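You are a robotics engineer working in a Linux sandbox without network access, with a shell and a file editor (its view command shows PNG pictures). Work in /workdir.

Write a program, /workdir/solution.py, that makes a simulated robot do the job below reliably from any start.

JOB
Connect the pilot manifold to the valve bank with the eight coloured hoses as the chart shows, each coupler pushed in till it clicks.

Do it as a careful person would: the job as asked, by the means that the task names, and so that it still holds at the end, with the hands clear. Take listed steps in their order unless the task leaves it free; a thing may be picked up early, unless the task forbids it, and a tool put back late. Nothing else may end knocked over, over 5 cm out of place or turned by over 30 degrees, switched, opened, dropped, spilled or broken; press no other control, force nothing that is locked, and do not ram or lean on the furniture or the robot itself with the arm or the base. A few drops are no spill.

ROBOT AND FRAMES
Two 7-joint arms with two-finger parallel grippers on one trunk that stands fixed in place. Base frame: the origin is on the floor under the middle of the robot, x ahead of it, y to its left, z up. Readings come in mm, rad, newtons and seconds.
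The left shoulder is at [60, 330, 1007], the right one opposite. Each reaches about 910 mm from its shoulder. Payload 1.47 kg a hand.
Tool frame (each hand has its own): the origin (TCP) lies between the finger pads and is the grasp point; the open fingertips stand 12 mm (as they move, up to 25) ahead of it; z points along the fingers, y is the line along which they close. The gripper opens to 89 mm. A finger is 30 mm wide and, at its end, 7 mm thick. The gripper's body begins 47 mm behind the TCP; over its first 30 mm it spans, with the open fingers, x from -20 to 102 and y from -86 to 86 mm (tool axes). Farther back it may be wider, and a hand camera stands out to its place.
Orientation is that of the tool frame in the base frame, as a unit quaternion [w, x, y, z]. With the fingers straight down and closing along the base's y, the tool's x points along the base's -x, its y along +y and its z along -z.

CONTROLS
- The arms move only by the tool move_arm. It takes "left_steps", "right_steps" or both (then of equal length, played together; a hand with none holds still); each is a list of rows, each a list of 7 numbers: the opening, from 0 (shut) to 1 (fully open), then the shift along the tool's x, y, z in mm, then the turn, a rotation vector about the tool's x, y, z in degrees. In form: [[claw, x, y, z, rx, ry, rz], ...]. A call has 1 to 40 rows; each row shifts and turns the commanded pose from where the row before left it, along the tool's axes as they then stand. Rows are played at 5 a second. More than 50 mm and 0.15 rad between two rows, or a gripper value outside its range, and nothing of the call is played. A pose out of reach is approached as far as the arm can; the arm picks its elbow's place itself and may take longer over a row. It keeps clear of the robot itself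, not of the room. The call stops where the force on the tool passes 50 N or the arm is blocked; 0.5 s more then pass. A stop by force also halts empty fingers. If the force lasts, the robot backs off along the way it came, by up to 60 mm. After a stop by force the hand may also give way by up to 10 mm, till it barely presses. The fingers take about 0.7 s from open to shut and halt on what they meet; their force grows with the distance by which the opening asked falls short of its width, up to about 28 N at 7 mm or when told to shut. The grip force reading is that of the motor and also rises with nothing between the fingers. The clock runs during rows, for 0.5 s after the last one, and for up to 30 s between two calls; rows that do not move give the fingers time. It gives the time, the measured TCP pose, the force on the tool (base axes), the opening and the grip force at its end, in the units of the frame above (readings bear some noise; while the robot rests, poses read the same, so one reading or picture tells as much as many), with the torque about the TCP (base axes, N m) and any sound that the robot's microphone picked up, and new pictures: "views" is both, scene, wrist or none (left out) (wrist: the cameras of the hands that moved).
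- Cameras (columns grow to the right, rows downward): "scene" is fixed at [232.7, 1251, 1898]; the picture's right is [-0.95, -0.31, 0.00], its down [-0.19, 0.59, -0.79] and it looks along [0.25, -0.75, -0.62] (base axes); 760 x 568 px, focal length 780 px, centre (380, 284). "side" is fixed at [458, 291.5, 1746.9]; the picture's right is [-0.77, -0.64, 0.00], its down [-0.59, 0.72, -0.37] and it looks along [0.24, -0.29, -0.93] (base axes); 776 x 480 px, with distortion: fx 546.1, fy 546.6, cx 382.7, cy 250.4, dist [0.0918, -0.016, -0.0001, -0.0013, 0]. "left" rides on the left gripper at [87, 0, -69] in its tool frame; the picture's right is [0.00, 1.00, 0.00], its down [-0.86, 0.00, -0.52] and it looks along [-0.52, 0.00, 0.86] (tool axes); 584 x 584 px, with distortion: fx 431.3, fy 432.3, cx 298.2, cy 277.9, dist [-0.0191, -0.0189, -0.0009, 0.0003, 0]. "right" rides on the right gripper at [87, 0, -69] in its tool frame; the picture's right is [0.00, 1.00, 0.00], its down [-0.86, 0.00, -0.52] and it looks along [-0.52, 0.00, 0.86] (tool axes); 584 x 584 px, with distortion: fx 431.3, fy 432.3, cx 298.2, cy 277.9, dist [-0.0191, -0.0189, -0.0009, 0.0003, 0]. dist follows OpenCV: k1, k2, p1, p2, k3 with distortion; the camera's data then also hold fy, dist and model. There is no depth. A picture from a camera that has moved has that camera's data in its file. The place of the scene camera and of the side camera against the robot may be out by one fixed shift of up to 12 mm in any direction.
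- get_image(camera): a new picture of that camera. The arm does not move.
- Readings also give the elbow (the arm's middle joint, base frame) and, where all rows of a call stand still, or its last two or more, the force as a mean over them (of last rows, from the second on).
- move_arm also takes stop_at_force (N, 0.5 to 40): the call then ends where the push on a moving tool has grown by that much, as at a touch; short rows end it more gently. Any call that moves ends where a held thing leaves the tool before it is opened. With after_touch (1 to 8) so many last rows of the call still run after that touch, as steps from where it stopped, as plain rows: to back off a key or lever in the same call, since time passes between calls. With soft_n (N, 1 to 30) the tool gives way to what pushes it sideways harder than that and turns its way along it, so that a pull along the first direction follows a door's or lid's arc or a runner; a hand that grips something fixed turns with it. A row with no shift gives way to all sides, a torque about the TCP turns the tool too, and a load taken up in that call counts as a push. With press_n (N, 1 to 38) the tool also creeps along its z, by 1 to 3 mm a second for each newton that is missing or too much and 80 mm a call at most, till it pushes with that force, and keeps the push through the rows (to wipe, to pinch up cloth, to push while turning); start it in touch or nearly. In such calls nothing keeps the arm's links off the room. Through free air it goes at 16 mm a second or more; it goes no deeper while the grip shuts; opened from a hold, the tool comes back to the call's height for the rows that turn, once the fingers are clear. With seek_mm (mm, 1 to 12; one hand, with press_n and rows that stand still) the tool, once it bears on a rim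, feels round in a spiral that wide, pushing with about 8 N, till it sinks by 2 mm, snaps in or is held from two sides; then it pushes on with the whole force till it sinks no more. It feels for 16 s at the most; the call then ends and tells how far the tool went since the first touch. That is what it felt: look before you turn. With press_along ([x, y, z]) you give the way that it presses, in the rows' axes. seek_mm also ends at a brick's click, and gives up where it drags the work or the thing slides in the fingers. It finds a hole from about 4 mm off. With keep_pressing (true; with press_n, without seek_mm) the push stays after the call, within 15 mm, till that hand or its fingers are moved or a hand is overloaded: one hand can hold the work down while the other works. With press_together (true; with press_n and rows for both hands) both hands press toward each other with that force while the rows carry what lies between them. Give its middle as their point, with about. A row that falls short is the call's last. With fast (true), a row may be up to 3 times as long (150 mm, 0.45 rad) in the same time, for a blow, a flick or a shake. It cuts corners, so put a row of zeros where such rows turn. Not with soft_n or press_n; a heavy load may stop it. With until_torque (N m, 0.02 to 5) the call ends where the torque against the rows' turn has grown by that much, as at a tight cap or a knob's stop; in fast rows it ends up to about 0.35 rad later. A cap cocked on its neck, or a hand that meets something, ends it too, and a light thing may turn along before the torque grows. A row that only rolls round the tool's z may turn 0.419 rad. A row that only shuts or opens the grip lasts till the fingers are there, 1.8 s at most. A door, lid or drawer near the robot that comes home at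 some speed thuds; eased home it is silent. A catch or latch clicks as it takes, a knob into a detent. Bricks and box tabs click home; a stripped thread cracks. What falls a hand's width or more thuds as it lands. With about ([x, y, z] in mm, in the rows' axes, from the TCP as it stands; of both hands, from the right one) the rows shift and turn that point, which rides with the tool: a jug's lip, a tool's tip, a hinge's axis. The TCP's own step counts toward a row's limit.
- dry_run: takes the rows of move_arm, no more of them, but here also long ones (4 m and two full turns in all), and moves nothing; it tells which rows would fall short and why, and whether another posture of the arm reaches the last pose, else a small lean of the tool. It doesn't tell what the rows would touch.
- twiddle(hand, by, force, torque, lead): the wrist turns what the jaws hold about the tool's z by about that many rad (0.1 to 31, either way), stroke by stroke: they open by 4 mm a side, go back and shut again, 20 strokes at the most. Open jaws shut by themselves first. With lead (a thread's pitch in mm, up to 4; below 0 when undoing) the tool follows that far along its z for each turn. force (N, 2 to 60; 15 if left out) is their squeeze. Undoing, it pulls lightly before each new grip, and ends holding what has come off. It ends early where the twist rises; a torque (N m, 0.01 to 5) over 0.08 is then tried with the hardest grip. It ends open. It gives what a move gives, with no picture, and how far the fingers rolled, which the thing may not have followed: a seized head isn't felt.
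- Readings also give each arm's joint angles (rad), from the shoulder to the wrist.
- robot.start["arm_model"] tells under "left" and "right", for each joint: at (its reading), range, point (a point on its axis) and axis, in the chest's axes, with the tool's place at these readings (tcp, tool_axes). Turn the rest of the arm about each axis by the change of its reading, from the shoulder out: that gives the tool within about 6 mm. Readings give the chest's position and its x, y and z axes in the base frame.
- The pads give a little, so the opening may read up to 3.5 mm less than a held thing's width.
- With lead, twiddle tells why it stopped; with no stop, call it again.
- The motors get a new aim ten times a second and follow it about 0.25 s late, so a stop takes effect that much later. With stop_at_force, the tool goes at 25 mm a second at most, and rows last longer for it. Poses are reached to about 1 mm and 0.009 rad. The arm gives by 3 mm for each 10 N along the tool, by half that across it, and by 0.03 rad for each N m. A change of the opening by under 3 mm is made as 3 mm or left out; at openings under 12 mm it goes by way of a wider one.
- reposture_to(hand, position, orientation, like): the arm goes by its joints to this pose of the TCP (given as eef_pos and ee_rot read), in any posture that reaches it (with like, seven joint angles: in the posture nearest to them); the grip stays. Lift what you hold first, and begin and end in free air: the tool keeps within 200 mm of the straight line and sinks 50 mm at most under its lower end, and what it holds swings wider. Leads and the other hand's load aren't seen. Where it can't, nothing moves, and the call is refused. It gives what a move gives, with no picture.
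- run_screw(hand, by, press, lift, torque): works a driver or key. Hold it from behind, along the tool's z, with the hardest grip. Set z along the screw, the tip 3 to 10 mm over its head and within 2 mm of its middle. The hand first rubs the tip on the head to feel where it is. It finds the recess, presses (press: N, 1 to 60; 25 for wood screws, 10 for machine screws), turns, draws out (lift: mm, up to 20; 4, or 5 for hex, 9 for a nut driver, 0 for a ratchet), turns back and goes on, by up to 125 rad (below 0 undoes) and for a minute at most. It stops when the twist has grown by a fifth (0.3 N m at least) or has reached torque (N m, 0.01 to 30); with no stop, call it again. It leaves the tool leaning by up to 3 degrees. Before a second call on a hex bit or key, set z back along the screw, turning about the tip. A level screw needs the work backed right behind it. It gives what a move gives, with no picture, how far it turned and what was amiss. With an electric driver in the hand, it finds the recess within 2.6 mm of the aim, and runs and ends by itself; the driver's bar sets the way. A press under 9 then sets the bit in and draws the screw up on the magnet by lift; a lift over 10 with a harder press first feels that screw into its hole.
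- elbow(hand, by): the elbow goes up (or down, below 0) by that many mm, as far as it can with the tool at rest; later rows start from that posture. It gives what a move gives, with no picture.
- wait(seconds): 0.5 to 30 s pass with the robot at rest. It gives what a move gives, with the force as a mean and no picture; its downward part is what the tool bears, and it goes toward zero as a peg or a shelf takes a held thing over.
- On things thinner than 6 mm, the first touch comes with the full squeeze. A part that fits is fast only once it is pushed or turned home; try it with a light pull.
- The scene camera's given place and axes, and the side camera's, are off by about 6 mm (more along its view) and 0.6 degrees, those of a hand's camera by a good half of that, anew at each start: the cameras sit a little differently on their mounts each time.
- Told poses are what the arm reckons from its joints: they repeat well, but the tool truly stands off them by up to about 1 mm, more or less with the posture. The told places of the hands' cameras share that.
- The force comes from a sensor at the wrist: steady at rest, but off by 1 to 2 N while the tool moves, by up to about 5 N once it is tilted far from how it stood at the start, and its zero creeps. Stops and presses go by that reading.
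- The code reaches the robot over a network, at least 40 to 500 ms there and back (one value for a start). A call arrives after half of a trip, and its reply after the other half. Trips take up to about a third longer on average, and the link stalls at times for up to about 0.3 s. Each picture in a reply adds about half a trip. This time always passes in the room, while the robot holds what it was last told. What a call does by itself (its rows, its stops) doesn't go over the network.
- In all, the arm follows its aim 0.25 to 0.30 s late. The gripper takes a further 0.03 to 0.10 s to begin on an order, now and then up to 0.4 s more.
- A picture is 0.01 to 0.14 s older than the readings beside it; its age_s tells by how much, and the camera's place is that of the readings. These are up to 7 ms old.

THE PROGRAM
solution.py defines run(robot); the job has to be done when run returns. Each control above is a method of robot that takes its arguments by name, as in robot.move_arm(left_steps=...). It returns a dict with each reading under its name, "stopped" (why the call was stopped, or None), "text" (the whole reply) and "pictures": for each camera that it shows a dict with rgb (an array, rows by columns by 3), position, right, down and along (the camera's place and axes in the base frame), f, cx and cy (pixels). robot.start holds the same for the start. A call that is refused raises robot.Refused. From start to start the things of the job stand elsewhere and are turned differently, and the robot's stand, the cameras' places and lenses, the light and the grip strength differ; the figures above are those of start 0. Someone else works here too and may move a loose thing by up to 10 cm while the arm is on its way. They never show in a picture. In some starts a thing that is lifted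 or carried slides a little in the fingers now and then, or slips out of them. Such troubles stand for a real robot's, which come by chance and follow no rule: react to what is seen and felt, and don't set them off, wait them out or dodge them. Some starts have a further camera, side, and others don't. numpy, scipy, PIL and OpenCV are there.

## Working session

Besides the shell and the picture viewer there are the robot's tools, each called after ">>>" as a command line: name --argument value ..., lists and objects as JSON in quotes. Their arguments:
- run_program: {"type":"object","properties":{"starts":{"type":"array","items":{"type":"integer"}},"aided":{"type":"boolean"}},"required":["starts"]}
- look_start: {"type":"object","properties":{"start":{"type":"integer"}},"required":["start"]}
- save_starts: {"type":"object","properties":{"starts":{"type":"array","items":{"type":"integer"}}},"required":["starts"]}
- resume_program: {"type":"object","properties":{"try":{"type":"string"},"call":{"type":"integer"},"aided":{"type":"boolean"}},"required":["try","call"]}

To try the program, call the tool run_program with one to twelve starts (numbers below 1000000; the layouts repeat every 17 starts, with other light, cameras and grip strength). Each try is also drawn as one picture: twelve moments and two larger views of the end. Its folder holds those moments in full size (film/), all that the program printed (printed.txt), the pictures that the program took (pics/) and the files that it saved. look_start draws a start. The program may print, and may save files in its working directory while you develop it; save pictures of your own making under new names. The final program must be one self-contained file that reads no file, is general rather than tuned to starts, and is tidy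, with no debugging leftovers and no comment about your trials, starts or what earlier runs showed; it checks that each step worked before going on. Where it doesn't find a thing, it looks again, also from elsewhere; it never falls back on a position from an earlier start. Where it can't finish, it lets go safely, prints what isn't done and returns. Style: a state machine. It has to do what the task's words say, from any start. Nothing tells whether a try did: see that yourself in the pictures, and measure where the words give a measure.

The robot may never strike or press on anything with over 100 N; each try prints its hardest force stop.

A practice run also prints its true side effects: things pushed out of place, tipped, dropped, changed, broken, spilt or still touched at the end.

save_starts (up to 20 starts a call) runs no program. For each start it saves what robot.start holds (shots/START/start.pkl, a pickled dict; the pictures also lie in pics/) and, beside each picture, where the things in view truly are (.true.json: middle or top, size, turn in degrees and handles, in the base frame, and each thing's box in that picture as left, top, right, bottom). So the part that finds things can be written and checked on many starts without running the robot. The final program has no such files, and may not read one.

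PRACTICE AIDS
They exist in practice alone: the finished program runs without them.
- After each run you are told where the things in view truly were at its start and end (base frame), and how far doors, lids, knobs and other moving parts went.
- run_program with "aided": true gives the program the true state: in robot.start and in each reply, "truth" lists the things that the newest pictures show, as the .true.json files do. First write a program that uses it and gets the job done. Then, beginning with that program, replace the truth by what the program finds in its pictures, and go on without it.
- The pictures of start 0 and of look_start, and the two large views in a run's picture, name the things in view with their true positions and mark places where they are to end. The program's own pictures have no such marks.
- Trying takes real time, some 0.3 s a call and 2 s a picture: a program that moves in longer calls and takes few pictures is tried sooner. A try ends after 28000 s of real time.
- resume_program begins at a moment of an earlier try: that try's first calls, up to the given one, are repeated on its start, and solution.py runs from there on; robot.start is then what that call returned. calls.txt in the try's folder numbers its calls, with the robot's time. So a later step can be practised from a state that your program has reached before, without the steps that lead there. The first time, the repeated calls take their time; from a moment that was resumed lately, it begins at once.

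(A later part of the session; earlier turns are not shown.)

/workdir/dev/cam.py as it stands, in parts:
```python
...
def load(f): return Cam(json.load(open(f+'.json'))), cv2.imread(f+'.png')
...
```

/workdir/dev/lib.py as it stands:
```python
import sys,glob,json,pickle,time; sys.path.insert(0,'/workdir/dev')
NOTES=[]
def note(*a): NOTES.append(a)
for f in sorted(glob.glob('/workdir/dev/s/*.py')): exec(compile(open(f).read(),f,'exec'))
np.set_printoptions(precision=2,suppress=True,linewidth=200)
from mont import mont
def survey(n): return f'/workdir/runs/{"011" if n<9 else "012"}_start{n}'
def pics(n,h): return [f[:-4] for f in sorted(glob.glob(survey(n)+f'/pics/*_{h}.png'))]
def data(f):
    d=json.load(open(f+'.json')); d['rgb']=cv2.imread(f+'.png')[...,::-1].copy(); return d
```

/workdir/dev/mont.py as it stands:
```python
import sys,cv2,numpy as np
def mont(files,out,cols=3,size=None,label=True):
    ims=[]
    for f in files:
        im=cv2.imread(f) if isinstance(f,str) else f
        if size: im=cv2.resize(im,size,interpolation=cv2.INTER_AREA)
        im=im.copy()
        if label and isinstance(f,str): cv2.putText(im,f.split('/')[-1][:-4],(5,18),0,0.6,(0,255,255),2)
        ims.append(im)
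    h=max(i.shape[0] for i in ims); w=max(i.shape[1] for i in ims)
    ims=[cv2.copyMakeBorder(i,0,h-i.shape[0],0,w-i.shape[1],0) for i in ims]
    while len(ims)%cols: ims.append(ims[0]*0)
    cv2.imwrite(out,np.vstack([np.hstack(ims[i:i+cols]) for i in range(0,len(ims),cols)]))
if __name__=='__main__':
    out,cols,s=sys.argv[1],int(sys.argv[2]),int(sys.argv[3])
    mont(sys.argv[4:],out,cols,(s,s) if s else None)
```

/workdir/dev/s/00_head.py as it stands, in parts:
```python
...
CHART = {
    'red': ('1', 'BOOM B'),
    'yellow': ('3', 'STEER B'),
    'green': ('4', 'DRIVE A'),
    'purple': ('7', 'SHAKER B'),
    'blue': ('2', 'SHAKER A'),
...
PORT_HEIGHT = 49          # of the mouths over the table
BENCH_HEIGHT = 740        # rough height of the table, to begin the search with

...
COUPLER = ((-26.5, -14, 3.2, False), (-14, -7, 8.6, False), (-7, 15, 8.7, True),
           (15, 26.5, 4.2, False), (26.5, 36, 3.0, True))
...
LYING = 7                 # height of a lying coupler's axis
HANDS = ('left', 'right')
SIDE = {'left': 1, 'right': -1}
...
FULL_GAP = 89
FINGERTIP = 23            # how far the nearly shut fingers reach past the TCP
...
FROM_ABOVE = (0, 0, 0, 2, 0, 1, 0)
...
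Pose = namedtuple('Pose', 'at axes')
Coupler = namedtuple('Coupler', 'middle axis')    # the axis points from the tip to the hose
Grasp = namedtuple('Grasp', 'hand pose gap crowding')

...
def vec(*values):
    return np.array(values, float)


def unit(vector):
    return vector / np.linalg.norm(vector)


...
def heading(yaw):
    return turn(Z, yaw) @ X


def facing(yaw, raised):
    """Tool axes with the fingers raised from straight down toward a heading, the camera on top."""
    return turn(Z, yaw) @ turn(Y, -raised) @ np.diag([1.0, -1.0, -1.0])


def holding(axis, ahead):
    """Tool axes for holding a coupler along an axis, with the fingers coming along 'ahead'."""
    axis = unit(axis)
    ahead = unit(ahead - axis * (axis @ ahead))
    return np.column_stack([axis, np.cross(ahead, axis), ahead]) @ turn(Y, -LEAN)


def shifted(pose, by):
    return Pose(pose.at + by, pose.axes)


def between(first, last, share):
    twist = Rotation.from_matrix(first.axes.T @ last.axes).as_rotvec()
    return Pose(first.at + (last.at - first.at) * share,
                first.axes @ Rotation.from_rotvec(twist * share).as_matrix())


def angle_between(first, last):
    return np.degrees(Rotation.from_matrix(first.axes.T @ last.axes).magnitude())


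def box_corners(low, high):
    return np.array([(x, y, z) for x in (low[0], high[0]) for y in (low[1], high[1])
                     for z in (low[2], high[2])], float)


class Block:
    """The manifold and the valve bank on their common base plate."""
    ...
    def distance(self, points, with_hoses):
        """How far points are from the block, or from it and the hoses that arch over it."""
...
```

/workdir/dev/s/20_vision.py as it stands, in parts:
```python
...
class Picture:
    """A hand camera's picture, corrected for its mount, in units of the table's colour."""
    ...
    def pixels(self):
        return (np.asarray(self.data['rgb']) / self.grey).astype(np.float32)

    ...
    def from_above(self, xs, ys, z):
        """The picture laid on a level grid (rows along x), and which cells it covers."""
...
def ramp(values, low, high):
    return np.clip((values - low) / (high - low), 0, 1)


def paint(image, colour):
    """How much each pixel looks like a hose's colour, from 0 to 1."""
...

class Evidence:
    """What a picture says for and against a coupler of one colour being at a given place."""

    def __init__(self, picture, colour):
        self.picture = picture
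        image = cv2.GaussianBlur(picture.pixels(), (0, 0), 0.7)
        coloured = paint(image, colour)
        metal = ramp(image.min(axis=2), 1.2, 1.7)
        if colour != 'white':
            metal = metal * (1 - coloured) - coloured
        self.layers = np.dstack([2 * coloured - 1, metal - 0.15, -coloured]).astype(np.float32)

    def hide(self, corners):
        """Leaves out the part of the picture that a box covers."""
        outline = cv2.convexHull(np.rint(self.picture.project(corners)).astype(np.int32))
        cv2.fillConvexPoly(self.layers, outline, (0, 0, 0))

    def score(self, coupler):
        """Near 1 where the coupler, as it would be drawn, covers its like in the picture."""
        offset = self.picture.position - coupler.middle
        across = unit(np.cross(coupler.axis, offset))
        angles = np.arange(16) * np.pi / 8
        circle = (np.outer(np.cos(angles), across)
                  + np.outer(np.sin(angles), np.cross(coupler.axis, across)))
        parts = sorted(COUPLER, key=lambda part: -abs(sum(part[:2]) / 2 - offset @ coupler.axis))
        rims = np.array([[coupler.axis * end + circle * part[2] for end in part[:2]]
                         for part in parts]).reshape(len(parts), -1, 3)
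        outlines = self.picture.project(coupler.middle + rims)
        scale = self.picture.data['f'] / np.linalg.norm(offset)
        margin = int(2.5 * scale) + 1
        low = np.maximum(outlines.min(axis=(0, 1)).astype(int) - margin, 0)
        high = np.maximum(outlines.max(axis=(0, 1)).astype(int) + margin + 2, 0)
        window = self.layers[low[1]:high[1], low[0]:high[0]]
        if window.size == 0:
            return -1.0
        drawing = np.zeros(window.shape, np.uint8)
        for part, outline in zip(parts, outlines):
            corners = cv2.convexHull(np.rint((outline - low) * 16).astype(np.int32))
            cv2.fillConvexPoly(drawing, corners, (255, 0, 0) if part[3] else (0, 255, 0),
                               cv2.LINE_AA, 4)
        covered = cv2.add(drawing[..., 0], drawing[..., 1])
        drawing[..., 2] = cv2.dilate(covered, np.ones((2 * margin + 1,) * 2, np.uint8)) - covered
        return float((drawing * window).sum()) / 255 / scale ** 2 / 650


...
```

View /workdir/tmp/m.png

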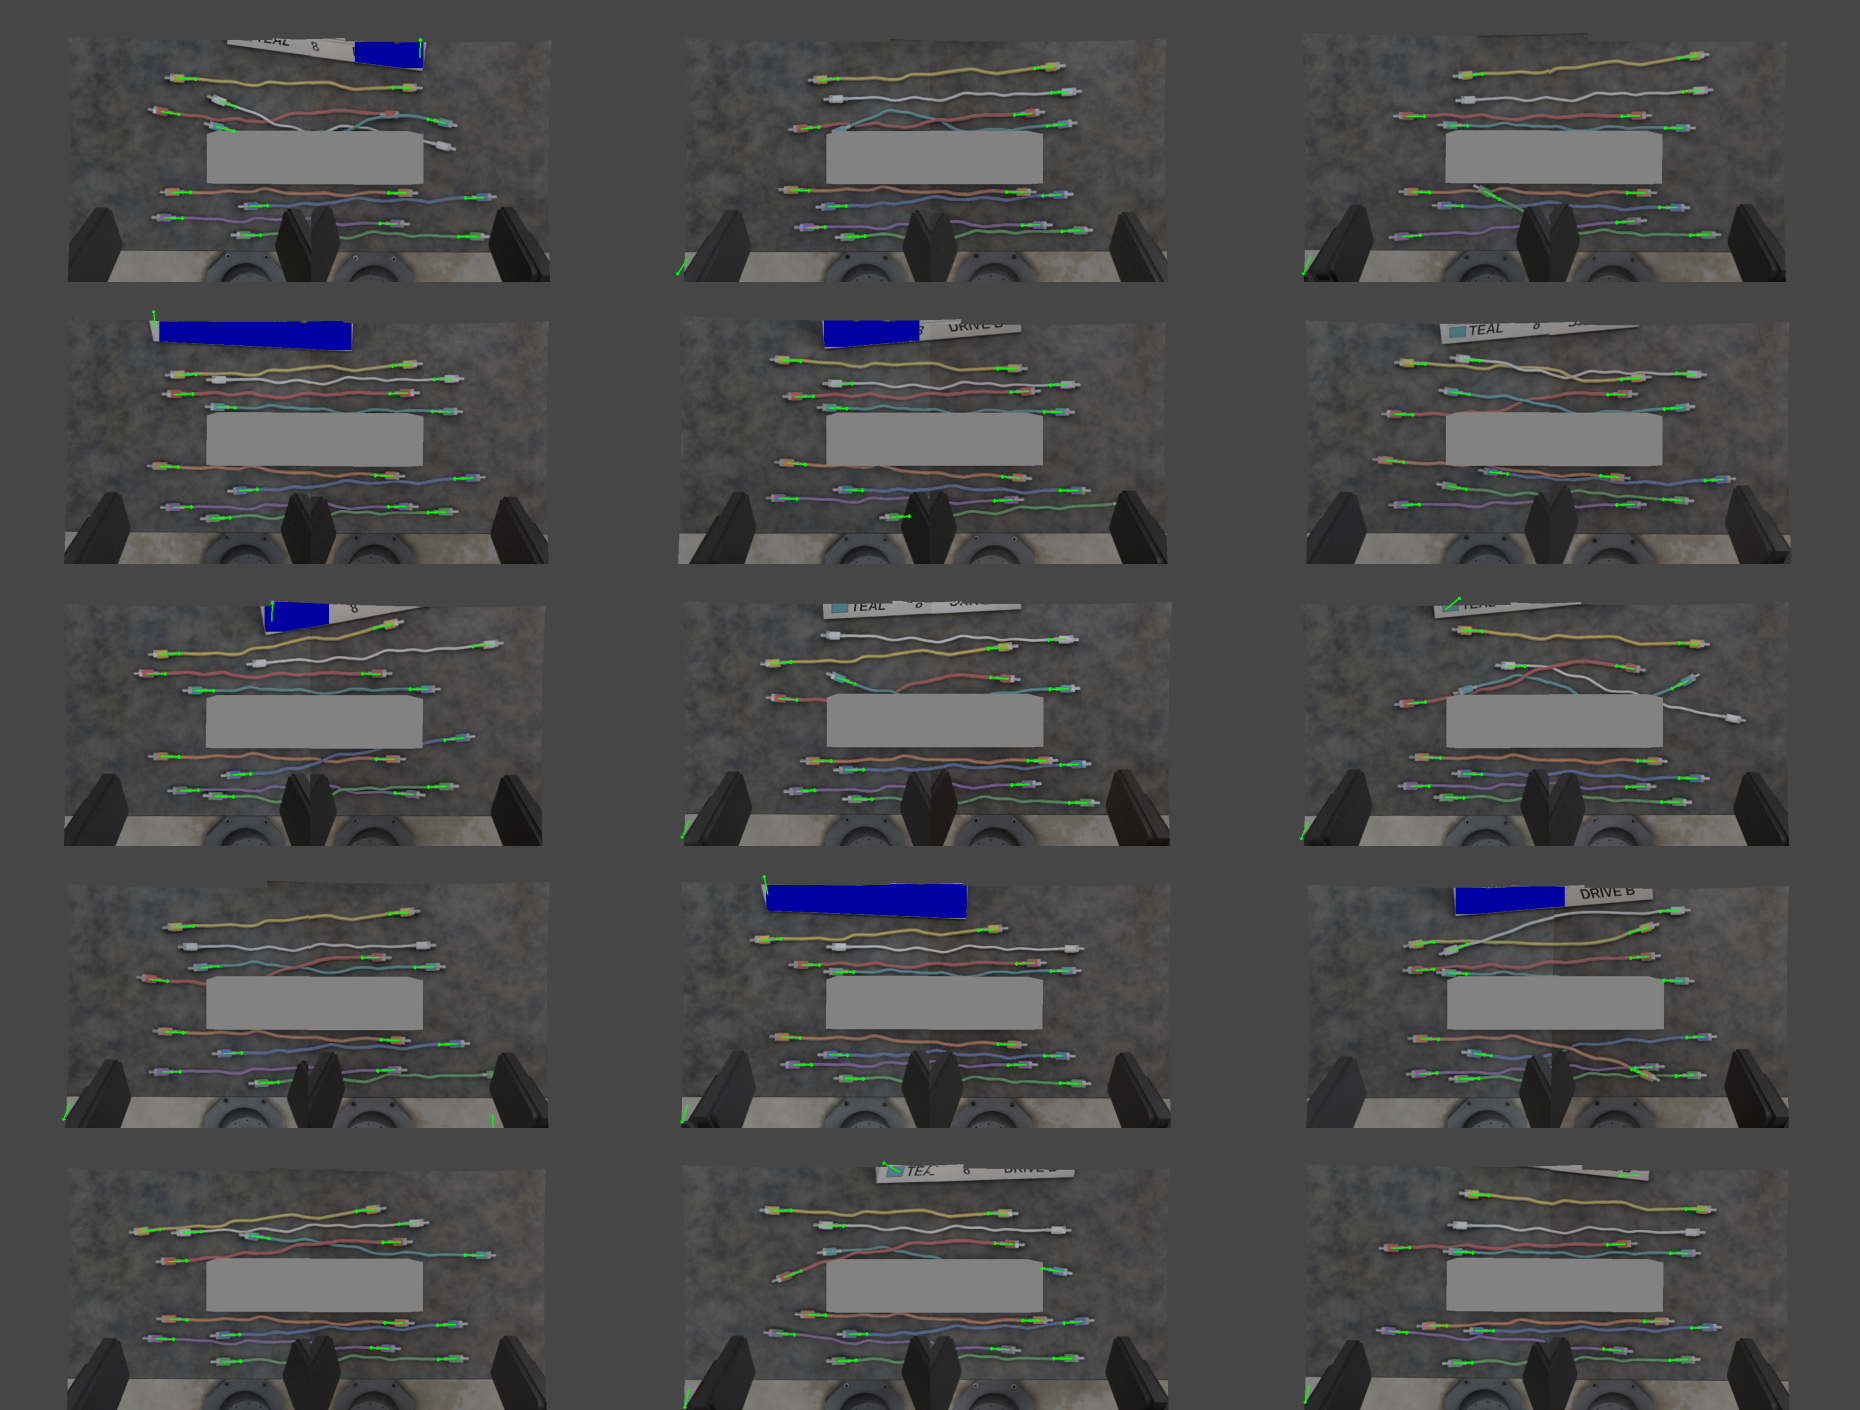

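```bash
cd /workdir/dev/s && python3 - <<'E'
s=open('20_vision.py').read()
a=s.index('class Evidence:')
s=s[:a]+'''class Evidence:
    """What a picture says for and against a coupler of one colour being at a given place."""

    BORDER = 300

    def __init__(self, picture, colour):
        self.picture = picture
        image = cv2.GaussianBlur(picture.pixels(), (0, 0), 0.7)
        coloured = paint(image, colour)
        metal = ramp(image.min(axis=2), 1.2, 1.7)
        if colour != 'white':
            metal = metal * (1 - coloured) - coloured
        layers = np.dstack([2 * coloured - 1, metal - 0.15, -coloured]).astype(np.float32)
        self.layers = np.pad(layers, [(self.BORDER,) * 2] * 2 + [(0, 0)])

    def project(self, points):
        limit = vec(*self.layers.shape[1::-1]) - 30
        return np.clip(self.picture.project(points) + self.BORDER, 30, limit)

    def hide(self, corners):
        """Leaves out the part of the picture that a box covers."""
        outline = cv2.convexHull(np.rint(self.project(corners)).astype(np.int32))
        cv2.fillConvexPoly(self.layers, outline, (0, 0, 0))

    def weigh(self, coupler):
        """Draws the coupler: the pixels that agree less those that don't, and how many it has."""
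        offset = self.picture.position - coupler.middle
        across = unit(np.cross(coupler.axis, offset))
        angles = np.arange(16) * np.pi / 8
        circle = (np.outer(np.cos(angles), across)
                  + np.outer(np.sin(angles), np.cross(coupler.axis, across)))
        parts = sorted(COUPLER, key=lambda part: -abs(sum(part[:2]) / 2 - offset @ coupler.axis))
        rims = np.array([[coupler.axis * end + circle * part[2] for end in part[:2]]
                         for part in parts]).reshape(len(parts), -1, 3)
        outlines = self.project(coupler.middle + rims)
        fringe = 4
        low = outlines.min(axis=(0, 1)).astype(int) - fringe - 1
        high = outlines.max(axis=(0, 1)).astype(int) + fringe + 3
        window = self.layers[low[1]:high[1], low[0]:high[0]]
        drawing = np.zeros(window.shape, np.uint8)
        for part, outline in zip(parts, outlines):
            corners = cv2.convexHull(np.rint((outline - low) * 16).astype(np.int32))
            cv2.fillConvexPoly(drawing, corners, (255, 0, 0) if part[3] else (0, 255, 0),
                               cv2.LINE_AA, 4)
        covered = cv2.add(drawing[..., 0], drawing[..., 1])
        drawing[..., 2] = cv2.dilate(covered, np.ones((2 * fringe + 1,) * 2, np.uint8)) - covered
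        return vec((drawing * window).sum(), covered.sum() + 1) / 255


def fit_coupler(evidences, shape, starts, steps):
    """The coupler shape(values) that suits the pictures best, and how well, up to 1."""
    def cost(values):
        return -sum(evidence.weigh(shape(values))[0] for evidence in evidences)

    values = np.array(min(starts, key=cost), float)
    for size in (1, 0.4):
        simplex = np.vstack([values, values + np.diag(steps) * size])
        values = minimize(cost, values, method='Nelder-Mead',
                          options=dict(initial_simplex=simplex, xatol=0.1, fatol=2)).x
    coupler = shape(values)
    return coupler, min(np.divide(*evidence.weigh(coupler)) for evidence in evidences)


class TableMap:
    """The table top as some pictures show it, in cells of a square millimetre."""

    xs, ys = np.arange(440.0, 1040), np.arange(-660.0, 660)

    def __init__(self, pictures, block, plugged):
        self.pictures, self.table = pictures, block.table
        shape = len(self.xs), len(self.ys)
        self.image, self.source = np.ones((*shape, 3), np.float32), np.full(shape, -1)
        nearest, hidden = np.full(shape, np.inf), np.zeros(shape, bool)
        for index, picture in enumerate(pictures):
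            image, seen = picture.from_above(self.xs, self.ys, block.table + LYING)
            away = np.hypot(self.xs[:, None] - picture.position[0], self.ys - picture.position[1])
            better = seen & (away < nearest)
            nearest[better], self.source[better], self.image[better] = (
                away[better], index, image[better])
            hidden[better] = self.shadow(picture.position, block.outline())[better]
        self.image[hidden] = self.image[self.xs < block.middle[0] - FRONT_STRIP] = 1
        smooth = cv2.GaussianBlur(self.image, (0, 0), 1)
        things = (smooth.max(axis=2) > 1.6) | (np.ptp(smooth, axis=2) > 0.4)
        for colour in plugged:
            things &= ~ndimage.maximum_filter(paint(smooth, colour) > 0.3, 5)
        self.chart = self.find_chart(smooth.min(axis=2) > 1.5, block)
        self.things = things | hidden | self.chart

    def cells(self, points):
        index = np.rint(points[..., :2] - (self.xs[0], self.ys[0])).astype(int)
        return (np.clip(index[..., 0], 0, len(self.xs) - 1),
                np.clip(index[..., 1], 0, len(self.ys) - 1))

    def hull(self, cells):
        mask = np.zeros(self.source.shape, np.uint8)
        if len(cells):
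            cv2.fillConvexPoly(mask, cv2.convexHull(np.int32(cells[:, ::-1])), 1)
        return mask > 0

    def shadow(self, eye, corners):
        """The cells that a convex body hides from an eye."""
        ground = eye + (corners - eye) * ((self.table - eye[2]) / (corners[:, 2:] - eye[2]))
        return self.hull(ground[:, :2] - (self.xs[0], self.ys[0]))

    def find_chart(self, pale, block):
        """The cells of the chart: a wide pale thing behind the block, maybe partly out of view."""
        pale = pale & (self.xs[:, None] > block.middle[0] + 100)
        pale = ndimage.minimum_filter(ndimage.maximum_filter(pale, 7), 7)
        solid = ndimage.minimum_filter(pale | (self.source < 0), 25)
        patches, _ = ndimage.label(ndimage.maximum_filter(solid, 25) & pale)
        sizes = np.bincount(patches.ravel())
        return self.hull(np.argwhere((patches > 0) & (sizes[patches] > 600)))

    def couplers(self, colour):
        """The couplers of a colour that lie on the table, the clearest first."""
        filled = cv2.blur(paint(self.image, colour) * ~self.chart, (13, 13))
        labels, count = ndimage.label(filled > 0.8)
        evidences = [Evidence(picture, colour) for picture in self.pictures]
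        found = []
        for cell in ndimage.center_of_mass(filled, labels, range(1, count + 1)):
            spot = np.add(cell, (self.xs[0], self.ys[0]))
            starts = [(*(spot - back * heading(yaw)[:2]), yaw)
                      for yaw in range(0, 360, 15) for back in (0, 4)]
            coupler, quality = fit_coupler(
                [evidences[self.source[self.cells(spot)]]],
                lambda v: Coupler(vec(v[0], v[1], self.table + LYING), heading(v[2])),
                starts, (2, 2, 8))
            note('coupler', colour, coupler, quality)  # DEV
            if quality > 0.45:
                found.append((quality, coupler))
        return [coupler for _, coupler in sorted(found, key=lambda item: -item[0])[:2]]

    def stretches(self, colour):
        """Short stretches of a hose, each as its middle and direction, about 30 mm apart."""
        cells = np.argwhere((paint(self.image, colour) > 0.7) & ~self.chart)
        points = cells + (self.xs[0], self.ys[0])
        found = []
        for index in np.unique(cells // 30, axis=0, return_index=True)[1]:
            near = points[np.linalg.norm(points - points[index], axis=1) < 14]
            if len(near) > 60:
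                spread, directions = np.linalg.eigh(np.cov(near.T))
                if spread[0] < 7 and spread[1] > 40:
                    found.append(Coupler(vec(*near.mean(axis=0), self.table + LYING),
                                         vec(*directions[:, 1], 0)))
        return found


'''
open('20_vision.py','w').write(s)
s=open('00_head.py').read()
s=s.replace("BENCH_HEIGHT = 740 ","FRONT_STRIP = 200         # width of the table in front of the block's middle\nBENCH_HEIGHT = 740 ")
s=s.replace("Grasp = namedtuple('Grasp', 'hand pose gap crowding')","Grasp = namedtuple('Grasp', 'hand pose gap square')   # square: fit to plug in, not just to drag")
open('00_head.py','w').write(s)
E
cat > 10_arms.py <<'E'
# -------------------------------------------------------------------------------------- arms

class Trouble(Exception):
    """A step went wrong: a coupler slipped, or an arm was stopped or can't get there."""


class ArmModel:
    """The kinematics of one arm."""

    def __init__(self, start, hand):
        model = start['arm_model'][hand]
        chest, origin = np.array(start['chest axes'], float).T, vec(*start['chest position'])
        self.zero = vec(*model['at'])
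        self.low, self.high = (np.array(model['range']) + (0.08, -0.08)).T
        self.low[3] = 0.55    # the elbow stays a little bent
        self.points = np.array(model['point']) @ chest.T + origin
        self.axes = np.array([unit(vec(*axis)) for axis in model['axis']]) @ chest.T
        self.tool = Pose(chest @ model['tcp'] + origin,
                         Rotation.from_matrix(chest @ np.array(model['tool_axes']).T).as_matrix())

    def forward(self, angles):
        """The tool's pose, and a point and the axis of each joint."""
        turns = Rotation.from_rotvec(self.axes * (angles - self.zero)[:, None]).as_matrix()
        rotation, shift, points, axes = np.eye(3), np.zeros(3), [], []
        for point, axis, step in zip(self.points, self.axes, turns):
            points.append(rotation @ point + shift)
            axes.append(rotation @ axis)
            rotation = rotation @ step
            shift = points[-1] - rotation @ point
        tool = Pose(rotation @ self.tool.at + shift, rotation @ self.tool.axes)
        return tool, np.array(points), np.array(axes)

    def solve(self, pose, angles):
        """Joint angles for a pose near the given ones, or None. Without axes the wrist stays."""
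        angles = vec(*angles)
        for _ in range(60):
            tool, points, axes = self.forward(angles)
            error, slope = pose.at - tool.at, np.cross(axes, tool.at - points).T
            if pose.axes is None:
                slope[:, 4:] = 0
            else:
                error = np.r_[error, 200 * cv2.Rodrigues(pose.axes @ tool.axes.T)[0].ravel()]
                slope = np.vstack([slope, 200 * axes.T])
            size = np.linalg.norm(error)
            if size < 0.5:
                return angles
            for _ in range(2):
                damped = slope @ slope.T + 100 * np.eye(len(error))
                step = slope.T @ np.linalg.solve(damped, error * min(1, 80 / size))
                slope[:, np.where(step < 0, angles <= self.low, angles >= self.high)] = 0
            angles = np.clip(angles + step, self.low, self.high)
        return None


class Arms:
    """Moves both arms to poses in the base frame and keeps their latest readings."""

    def __init__(self, robot):
        self.robot, self.readings = robot, dict(robot.start)
        self.model = {hand: ArmModel(robot.start, hand) for hand in HANDS}
        self.opening = {hand: 1.0 for hand in HANDS}
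        self.carrying = set()

    def pose(self, hand):
        w, x, y, z = self.readings[hand + '_ee_rot']
        axes = Rotation.from_quat([x, y, z, w]).as_matrix()
        return Pose(vec(*self.readings[hand + '_eef_pos']), axes)

    def angles(self, hand):
        return vec(*self.readings[hand + '_joint angles'])

    def gap(self, hand):
        return self.readings[hand + '_finger_gap']

    def holds_sleeve(self, hand):
        return self.opening[hand] == 0 and 12.5 < self.gap(hand) < 18.5

    def is_level(self, hand):
        return self.angles(hand)[5] < -0.3

    def call(self, control, **arguments):
        try:
            reply = getattr(self.robot, control)(**arguments)
        except self.robot.Refused as refusal:
            raise Trouble(f'{control} was refused: {refusal}') from None
        self.readings.update(reply)
        for hand in self.carrying:
            if not self.holds_sleeve(hand):
                raise Trouble(f'the coupler slipped in the {hand} hand')
        return reply

    def play(self, paths, still=0, **options):
        """Plays each hand's poses, one to a row, and then some rows at rest."""
        steps = {}
        for hand, path in paths.items():
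            rows = []
            for first, last in zip([self.pose(hand)] + path, path):
                twist = Rotation.from_matrix(first.axes.T @ last.axes).as_rotvec(degrees=True)
                rows.append(np.r_[self.opening[hand], (last.at - first.at) @ first.axes, twist])
            rows += [np.r_[self.opening[hand], np.zeros(6)]] * still
            steps[hand + '_steps'] = np.array(rows).tolist()
        feeling = 'stop_at_force' in options or 'press_n' in options
        count = len(rows)
        for first in range(0, count, 40):
            reply = self.call('move_arm', **{name: rows[first:first + 40]
                                             for name, rows in steps.items()},
                              **(options if first + 40 >= count else {}))
            if reply['stopped'] and not feeling:
                raise Trouble(reply['stopped'])
        return reply

    def move(self, ways, speed=200, **options):
        """Moves each hand straight from pose to pose along its way, the hands in step."""
        paths = {hand: [] for hand in ways}
        for goals in zip(*ways.values()):
            legs = {hand: (paths[hand][-1] if paths[hand] else self.pose(hand), goal)
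                    for hand, goal in zip(ways, goals)}
            rows = int(max(max(np.linalg.norm(last.at - first.at) * 5 / speed,
                               angle_between(first, last) / 8)
                           for first, last in legs.values())) + 1
            for hand, leg in legs.items():
                paths[hand] += [between(*leg, (row + 1) / rows) for row in range(rows)]
        return self.play(paths, **options)

    def go(self, hand, *way, **options):
        return self.move({hand: way}, **options)

    def glide(self, hand, goal, seconds):
        """A move that starts and ends so softly that a hanging hose doesn't swing."""
        times = np.linspace(0, 1, round(5 * seconds) + 1)[1:]
        shares = times - np.sin(2 * np.pi * times) / (2 * np.pi)
        self.play({hand: [between(self.pose(hand), goal, share) for share in shares]})

    def grip(self, hand, gap, **options):
        self.carrying.discard(hand)
        self.opening[hand] = gap / FULL_GAP
        return self.play({hand: []}, still=1, **options)

    def swing(self, hand, goal, posture):
        """Takes the tool straight to a pose while the arm changes to another posture."""
        model, first = self.model[hand], self.angles(hand)
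        start, last = self.pose(hand), model.solve(goal, posture)
        for share in (1 / 3, 2 / 3, 1):
            place = Pose(start.at + (goal.at - start.at) * share, None)
            angles = None if last is None else model.solve(place, first + (last - first) * share)
            if angles is None:
                raise Trouble(f'the {hand} arm cannot reach {goal.at.round()}')
            tool = goal if share == 1 else model.forward(angles)[0]
            x, y, z, w = Rotation.from_matrix(tool.axes).as_quat().tolist()
            self.call('reposture_to', hand=hand, position=tool.at.tolist(),
                      orientation=[w, x, y, z], like=angles.tolist())


E
cat > 30_plan.py <<'E'
# ---------------------------------------------------------------------------------- planning

# Balls (x, y, z, radius in the tool frame) that fill the hand above its fingers, and its camera.
HAND_BALLS = np.array([(0, 35, -40, 25), (0, -35, -40, 25), (0, 0, -75, 50), (-5, 0, -115, 52),
                       (0, 0, -170, 48), (55, 0, -85, 18), (87, 0, -75, 22)], float)


def grip_pose(coupler, ahead, depth):
    """Where the tool holds a coupler by its sleeve, with its axis that far past the TCP."""
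    axes = holding(coupler.axis, ahead)
    return Pose(coupler.middle + coupler.axis * 6.5 - axes[:, 2] * depth, axes)


def pad_corners(pose, gap, side):
    corners = box_corners((-15, side * gap / 2, -20), (15, side * (gap / 2 + 8), FINGERTIP))
    return pose.at + corners @ pose.axes.T


class Planner:
    """Chooses how to take hold of a hose that lies on the table."""

    def __init__(self, models, block, table_map, with_hoses):
        self.models, self.block, self.map, self.with_hoses = models, block, table_map, with_hoses
        self.chart_distance = ndimage.distance_transform_edt(~table_map.chart)
        self.free_distance = ndimage.distance_transform_edt(~table_map.things)

    def crowding(self, target, grasp):
        """The area of other things that the fingers would land on or sweep up."""
        half = grasp.gap / 2 + 9
        finger = np.mgrid[-16:17, 0:1, FINGERTIP - 20:FINGERTIP + 1].reshape(3, -1).T
        low = grasp.pose.at + finger @ grasp.pose.axes.T
        low = low[low[:, 2] < self.block.table + 9]
        swept = low[:, None] + np.arange(-half, half, 0.7)[:, None] * grasp.pose.axes[:, 1]
        swept = swept.reshape(-1, 3)
        offset = swept - target.middle
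        own = ((np.abs(offset @ np.cross(Z, target.axis)) < 12)
               & (np.abs(offset @ target.axis - 6) < 38))
        cells = np.unique(np.ravel_multi_index(self.map.cells(swept[~own]), self.map.things.shape))
        return self.map.things.ravel()[cells].sum()

    def possible(self, hand, pose):
        """Whether the arm reaches a pose and keeps off the block, its hoses and the chart."""
        balls = pose.at + HAND_BALLS[:, :3] @ pose.axes.T
        clearance = np.minimum(self.block.distance(balls, self.with_hoses),
                               self.chart_distance[self.map.cells(balls)] - 5)
        tips = np.vstack([pad_corners(pose, 50, side) for side in (1, -1)])
        if any(clearance < HAND_BALLS[:, 3]) or self.chart_distance[self.map.cells(tips)].min() < 4:
            return False
        angles = self.models[hand].solve(pose, FROM_ABOVE)
        if angles is None or self.models[hand].solve(shifted(pose, 50 * Z), angles) is None:
            return False
        elbow, wrist = self.models[hand].forward(angles)[1][[3, 5]]
        arm = np.vstack([np.linspace(elbow, wrist, 5), np.linspace(wrist, balls[4], 3)])
        return self.block.distance(arm, self.with_hoses).min() > 50

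    def square_grasps(self, coupler):
        hand = 'left' if coupler.middle[1] > 0 else 'right'
        for gap in (36, 27):
            grasp = Grasp(hand, grip_pose(coupler, -Z, 19.5), gap, True)
            yield self.crowding(coupler, grasp) + (36 - gap) / 2, grasp

    def slanted_grasps(self, target):
        """Grasps that reach farther: the fingers slant and may stand askew to the hose."""
        hand = 'left' if target.middle[1] > 0 else 'right'
        for yaw in range(-100, 101, 10):
            skew = np.degrees(np.arccos(min(1, abs(heading(yaw) @ target.axis))))
            for raised in (12, 25, 35, 45, 55) if skew < 62 else ():
                axes = facing(yaw, raised)
                corner = (target.middle - LYING * Z
                          - heading(yaw) * np.interp(raised, (12, 45), (12, 0)))
                pose = Pose(corner - axes @ (-15, 0, FINGERTIP), axes)
                grasp = Grasp(hand, pose, np.interp(skew, (0, 60), (30, 66)), False)
                yield self.crowding(target, grasp) / 3 + skew + raised / 3, grasp

    def choose(self, options, limit, previous):
        def cost(option):
            if previous is None:
                return option[0] - abs(option[1].pose.at[1]) / 20
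            return (option[0] + np.linalg.norm(option[1].pose.at - previous.pose.at) / 2
                    + angle_between(option[1].pose, previous.pose))

        for badness, grasp in sorted(options, key=cost):
            if badness < limit and self.possible(grasp.hand, grasp.pose):
                note('grasp', grasp.hand, grasp.pose.at, grasp.pose.axes[:, 2], grasp.gap, grasp.square, badness)  # DEV
                return grasp
        return None

    def plan(self, colour, tolerance, previous=None):
        """A square grasp of a coupler if there is room for one, else a grasp to drag by."""
        couplers = self.map.couplers(colour)
        grasp = self.choose([option for coupler in couplers
                             for option in self.square_grasps(coupler)], tolerance, previous)
        grasp = grasp or self.choose([option for coupler in couplers for option
                                      in self.slanted_grasps(coupler)], 200, previous)
        return grasp or self.choose([option for stretch in self.map.stretches(colour) for option
                                     in self.slanted_grasps(stretch)], 200, previous)

    def parking(self, grasp):
        """A free place past the end of the block, to drag a hose's end to."""
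        spots = [vec(x, SIDE[grasp.hand] * y, grasp.pose.at[2])
                 for y in (470, 510, 430) for x in (700, 660, 620)]
        for spot in sorted(spots, key=lambda at: -min(self.free_distance[self.map.cells(at)], 70)):
            if self.possible(grasp.hand, Pose(spot, grasp.pose.axes)):
                return Pose(spot, grasp.pose.axes)
        return Pose(spots[0], facing(0, 25))


E
cd /workdir && cat > /tmp/t3.py <<'E'
import sys; sys.path.insert(0,'/workdir/dev')
from lib import *
CAL=pickle.load(open('tmp/cal.pkl','rb')); st=pickle.load(open('shots/0/start.pkl','rb')); models={h:ArmModel(st,h) for h in HANDS}
ims=[]
for n in range(17):
    b,M,G=CAL[n]; B=Block(*b); t=time.time(); line=[]; done=[]
    P=[Picture(data(pics(n,h)[1]),M[h],G[h]) for h in HANDS]; vis=None
    for col in CHART:
        m=TableMap(P,B,done); pl=Planner(models,B,m,bool(done))
        if vis is None: vis=np.clip(m.image*70,0,255).astype(np.uint8); vis[m.chart]//=2; vis=vis.copy()
        NOTES.clear(); g=pl.plan(col,20); done.append(col); q=','.join('%.0f'%(x[3]*10) for x in NOTES if x[0]=='coupler')
        if g is None: line.append(col[:2]+':NONE'); continue
        z=g.pose.axes[:,2]
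        line.append(f'{col[:2]}({q}):'+('P' if g.square else 'D%.0f/%.0f'%(np.degrees(np.arctan2(z[1],z[0])),np.degrees(np.arccos(-z[2]))))+' %.0f,%.0f g%.0f c%.0f'%(*g.pose.at[:2],g.gap,NOTES[-1][-1]))
        for sd in (1,-1):
            c=pad_corners(g.pose,g.gap,sd); cv2.polylines(vis,[cv2.convexHull(np.int32(c[:,1::-1]+(660,-440)))],True,(0,255,0) if g.square else (255,0,255),2)
    print(n,*line,sep=' | '); ims.append(cv2.resize(vis[::-1,::-1,::-1][50:560,150:-150],None,fx=.6,fy=.6,interpolation=cv2.INTER_AREA))
mont(ims[:15],'tmp/m.png',3)
E
time python3 /tmp/t3.py
```

```text
0 | re(6,1):D70/25 801,314 g37 c19 | ye(6,7):D-50/45 869,286 g55 c57 | gr(5,6):P 537,-343 g36 c0 | pu(5,6):P 577,299 g36 c0 | bl(6,6):P 620,-358 g36 c0 | te(6,6):D80/12 777,-289 g32 c7 | or(7,7):P 631,282 g36 c0 | wh(6,5,4):D70/12 728,-286 g33 c9
1 | re(6,6):D-80/12 766,277 g33 c8 | ye(6,7):D-60/55 864,242 g46 c45 | gr(6,6):P 549,-308 g36 c0 | pu(5,6):P 556,251 g36 c0 | bl(6,6):D90/12 625,-280 g32 c7 | te(3,6):D-80/12 775,-284 g33 c8 | or(6,7):P 635,284 g36 c0 | wh(5,5):D-70/35 828,205 g40 c29
2 | re(6,6):D-80/25 792,308 g36 c18 | ye(6,6):D-50/45 875,186 g51 c50 | gr(5,5):P 540,-326 g36 c0 | pu(5,5):P 538,304 g36 c0 | bl(6,6):P 598,-260 g36 c0 | te(6,6):D90/12 767,-284 g30 c5 | or(6,6):P 632,284 g36 c0 | wh(5,5):D-70/35 825,179 g40 c28
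3 | re(6,6):D-80/35 800,292 g36 c21 | ye(7,6):D-60/35 840,285 g46 c39 | gr(6,5):P 551,-278 g36 c0 | pu(5,5):P 561,280 g36 c0 | bl(6,6):P 622,-335 g36 c0 | te(6,6,4):D90/12 764,-300 g31 c6 | or(6,6):D-90/12 648,321 g31 c6 | wh(5,5,6):D-70/45 830,200 g42 c35
4 | re(6,6):D-80/25 795,289 g35 c17 | ye(6,6):D60/45 852,-187 g48 c46 | gr(4):D90/12 565,-366 g32 c7 | pu(5,5,3):P 580,311 g36 c0 | bl(6,6):P 596,-304 g36 c0 | te(6,6,4):D90/12 763,-283 g31 c5 | or(6,6):D-90/12 655,306 g33 c8 | wh(5,5,5,5):D-10/55 916,219 g34 c28
5 | re(6,6):P 758,320 g36 c0 | ye(6,6):D-50/45 863,308 g55 c57 | gr(5,5):P 576,-268 g36 c0 | pu(5,5):P 566,306 g36 c0 | bl(6,4):P 619,-357 g36 c0 | te(6,6):D90/12 772,-283 g33 c9 | or(5,6):P 659,339 g36 c0 | wh(5,5,5):D-50/45 872,191 g57 c61
6 | re(6,6):D70/25 806,344 g42 c28 | ye(7,6):D-60/45 845,322 g47 c43 | gr(6,5):P 566,-279 g36 c0 | pu(5,5):P 558,265 g36 c0 | bl(6,6):P 592,154 g36 c0 | te(6,6):D-90/12 770,246 g30 c4 | or(6,6):P 630,306 g36 c0 | wh(5,5,4):D-50/45 865,-380 g51 c49
7 | re(7,6):P 753,311 g36 c0 | ye(7,7):D-60/25 826,336 g45 c34 | gr(5,5):P 532,-323 g36 c0 | pu(5,5):P 557,273 g36 c0 | bl(6,6):P 613,-305 g36 c0 | te(6,6,3):P 774,-282 g36 c0 | or(7,6):D-90/12 621,251 g30 c4 | wh(6,5,5):D50/45 875,-294 g54 c56
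8 | re(6,6):P 743,293 g36 c0 | ye(6,6):D50/45 866,-316 g52 c52 | gr(6,6):P 533,-264 g36 c0 | pu(5,5):P 567,285 g36 c0 | bl(6,6):P 584,-302 g36 c0 | te(5,6,4):D-60/12 791,-291 g32 c7 | or(7,6):D-90/12 629,274 g31 c5 | wh(5,5,3):P 713,-380 g36 c0
9 | re(6,6):P 755,331 g36 c0 | ye(6,6):D-50/35 864,290 g52 c48 | gr(5,-0):P 536,95 g27 c4 | pu(5,4):P 560,304 g36 c0 | bl(6,6):P 618,-302 g36 c0 | te(6,6):D-80/12 780,235 g33 c9 | or(6,6):D-90/12 645,309 g32 c7 | wh(5,5):D-70/35 824,259 g41 c30
10 | re(6,6):D-80/12 786,276 g36 c13 | ye(7,6):D-60/45 837,360 g46 c42 | gr(5,5):P 534,-304 g36 c0 | pu(5,5,4):P 575,280 g36 c0 | bl(6,6):P 593,-271 g36 c0 | te(6,5,4):P 774,-284 g36 c0 | or(6,6):P 633,304 g36 c0 | wh(4,6,1,6):D-70/35 823,199 g42 c31
11 | re(6,6):D-90/12 775,288 g32 c7 | ye(6,6):D-70/55 827,294 g36 c29 | gr(6,5):P 552,-295 g36 c0 | pu(5,4,3):P 556,268 g36 c0 | bl(6,6):P 633,-317 g36 c0 | te(5,6,3):D90/25 752,-283 g31 c10 | or(6,6):D-90/12 629,277 g31 c5 | wh(5,5,4,3):D-70/25 816,215 g31 c9
12 | re(6,6):P 756,290 g36 c0 | ye(6,6):D-60/25 818,360 g44 c32 | gr(5,5):P 549,-300 g36 c0 | pu(5,5):P 591,317 g36 c0 | bl(6,6):P 621,-298 g36 c0 | te(5,6):P 769,-357 g36 c0 | or(6,7):P 633,289 g36 c0 | wh(1,5,5):D-70/25 816,273 g40 c25
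13 | re(6,6):P 726,300 g36 c0 | ye(6,6):D-50/45 860,338 g54 c56 | gr(6,6):P 550,-290 g36 c0 | pu(5,5):P 602,316 g36 c0 | bl(6,6):P 628,-311 g36 c0 | te(6,6,4):D80/25 734,-280 g31 c9 | or(6,6):D-90/25 643,263 g31 c11 | wh(5,5,5,5):D70/35 821,-278 g42 c31
14 | re(6,6):D-80/12 784,338 g35 c12 | ye(6,6):D50/45 862,-330 g52 c52 | gr(6,6):P 547,-282 g36 c0 | pu(5,5):P 607,332 g36 c0 | bl(6,6):P 615,-327 g36 c0 | te(6,5):P 773,-283 g36 c0 | or(6,6):D-90/12 619,259 g30 c5 | wh(5,5):D70/35 816,-308 g42 c31
15 | re(7,6):D-90/12 773,307 g32 c8 | ye(7,7):D60/45 856,-186 g48 c44 | gr(6,5):P 554,-283 g36 c0 | pu(5,5,3):P 575,282 g36 c0 | bl(6,6):P 622,-282 g36 c0 | te(6,3):P 773,-281 g36 c0 | or(6,6):P 614,293 g36 c0 | wh(6,5,5,3,5):D70/35 816,-301 g42 c31
16 | re(6,6):D-80/12 787,325 g35 c12 | ye(6,6):D60/55 865,-203 g48 c48 | gr(6,5):P 548,-283 g36 c0 | pu(6,5):P 555,293 g36 c0 | bl(6,6):P 604,-260 g36 c0 | te(6,5,3):D90/12 775,-288 g30 c5 | or(6,6):P 612,301 g36 c0 | wh(1,5,5,5,3):D-70/35 821,177 g42 c32
real	1m26.049s
user	1m22.918s
sys	0m4.684s
```

```bash
cd /workdir && cat > /tmp/t4.py <<'E'
import sys; sys.path.insert(0,'/workdir/dev')
from lib import *
CAL=pickle.load(open('tmp/cal.pkl','rb')); ims=[]
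for n in range(17):
    b,M,G=CAL[n]; B=Block(*b); P=[Picture(data(pics(n,h)[1]),M[h],G[h]) for h in HANDS]; m=TableMap(P,B,[])
    for col in ('white','purple','teal'):
        NOTES.clear(); m.couplers(col)
        for x in NOTES:
            c=x[2]
            if col!='white' and x[3]>.53: continue
            p=P[0 if c.middle[1]>0 else 1]; im,_=p.from_above(c.middle[0]+np.arange(-30,30,.5),c.middle[1]+np.arange(-40,40,.5),747); im=np.clip(im[::-1,::-1,::-1]*70,0,255).astype(np.uint8).copy()
            cv2.line(im,(80,60),(int(80-c.axis[1]*60),int(60-c.axis[0]*60)),(0,0,255)); cv2.putText(im,'%d %s %.2f'%(n,col[0],x[3]),(2,14),0,.5,(0,255,255)); ims.append(im)
mont(ims,'tmp/m2.png',11)
E
python3 /tmp/t4.py
```

```text
(no output)
```

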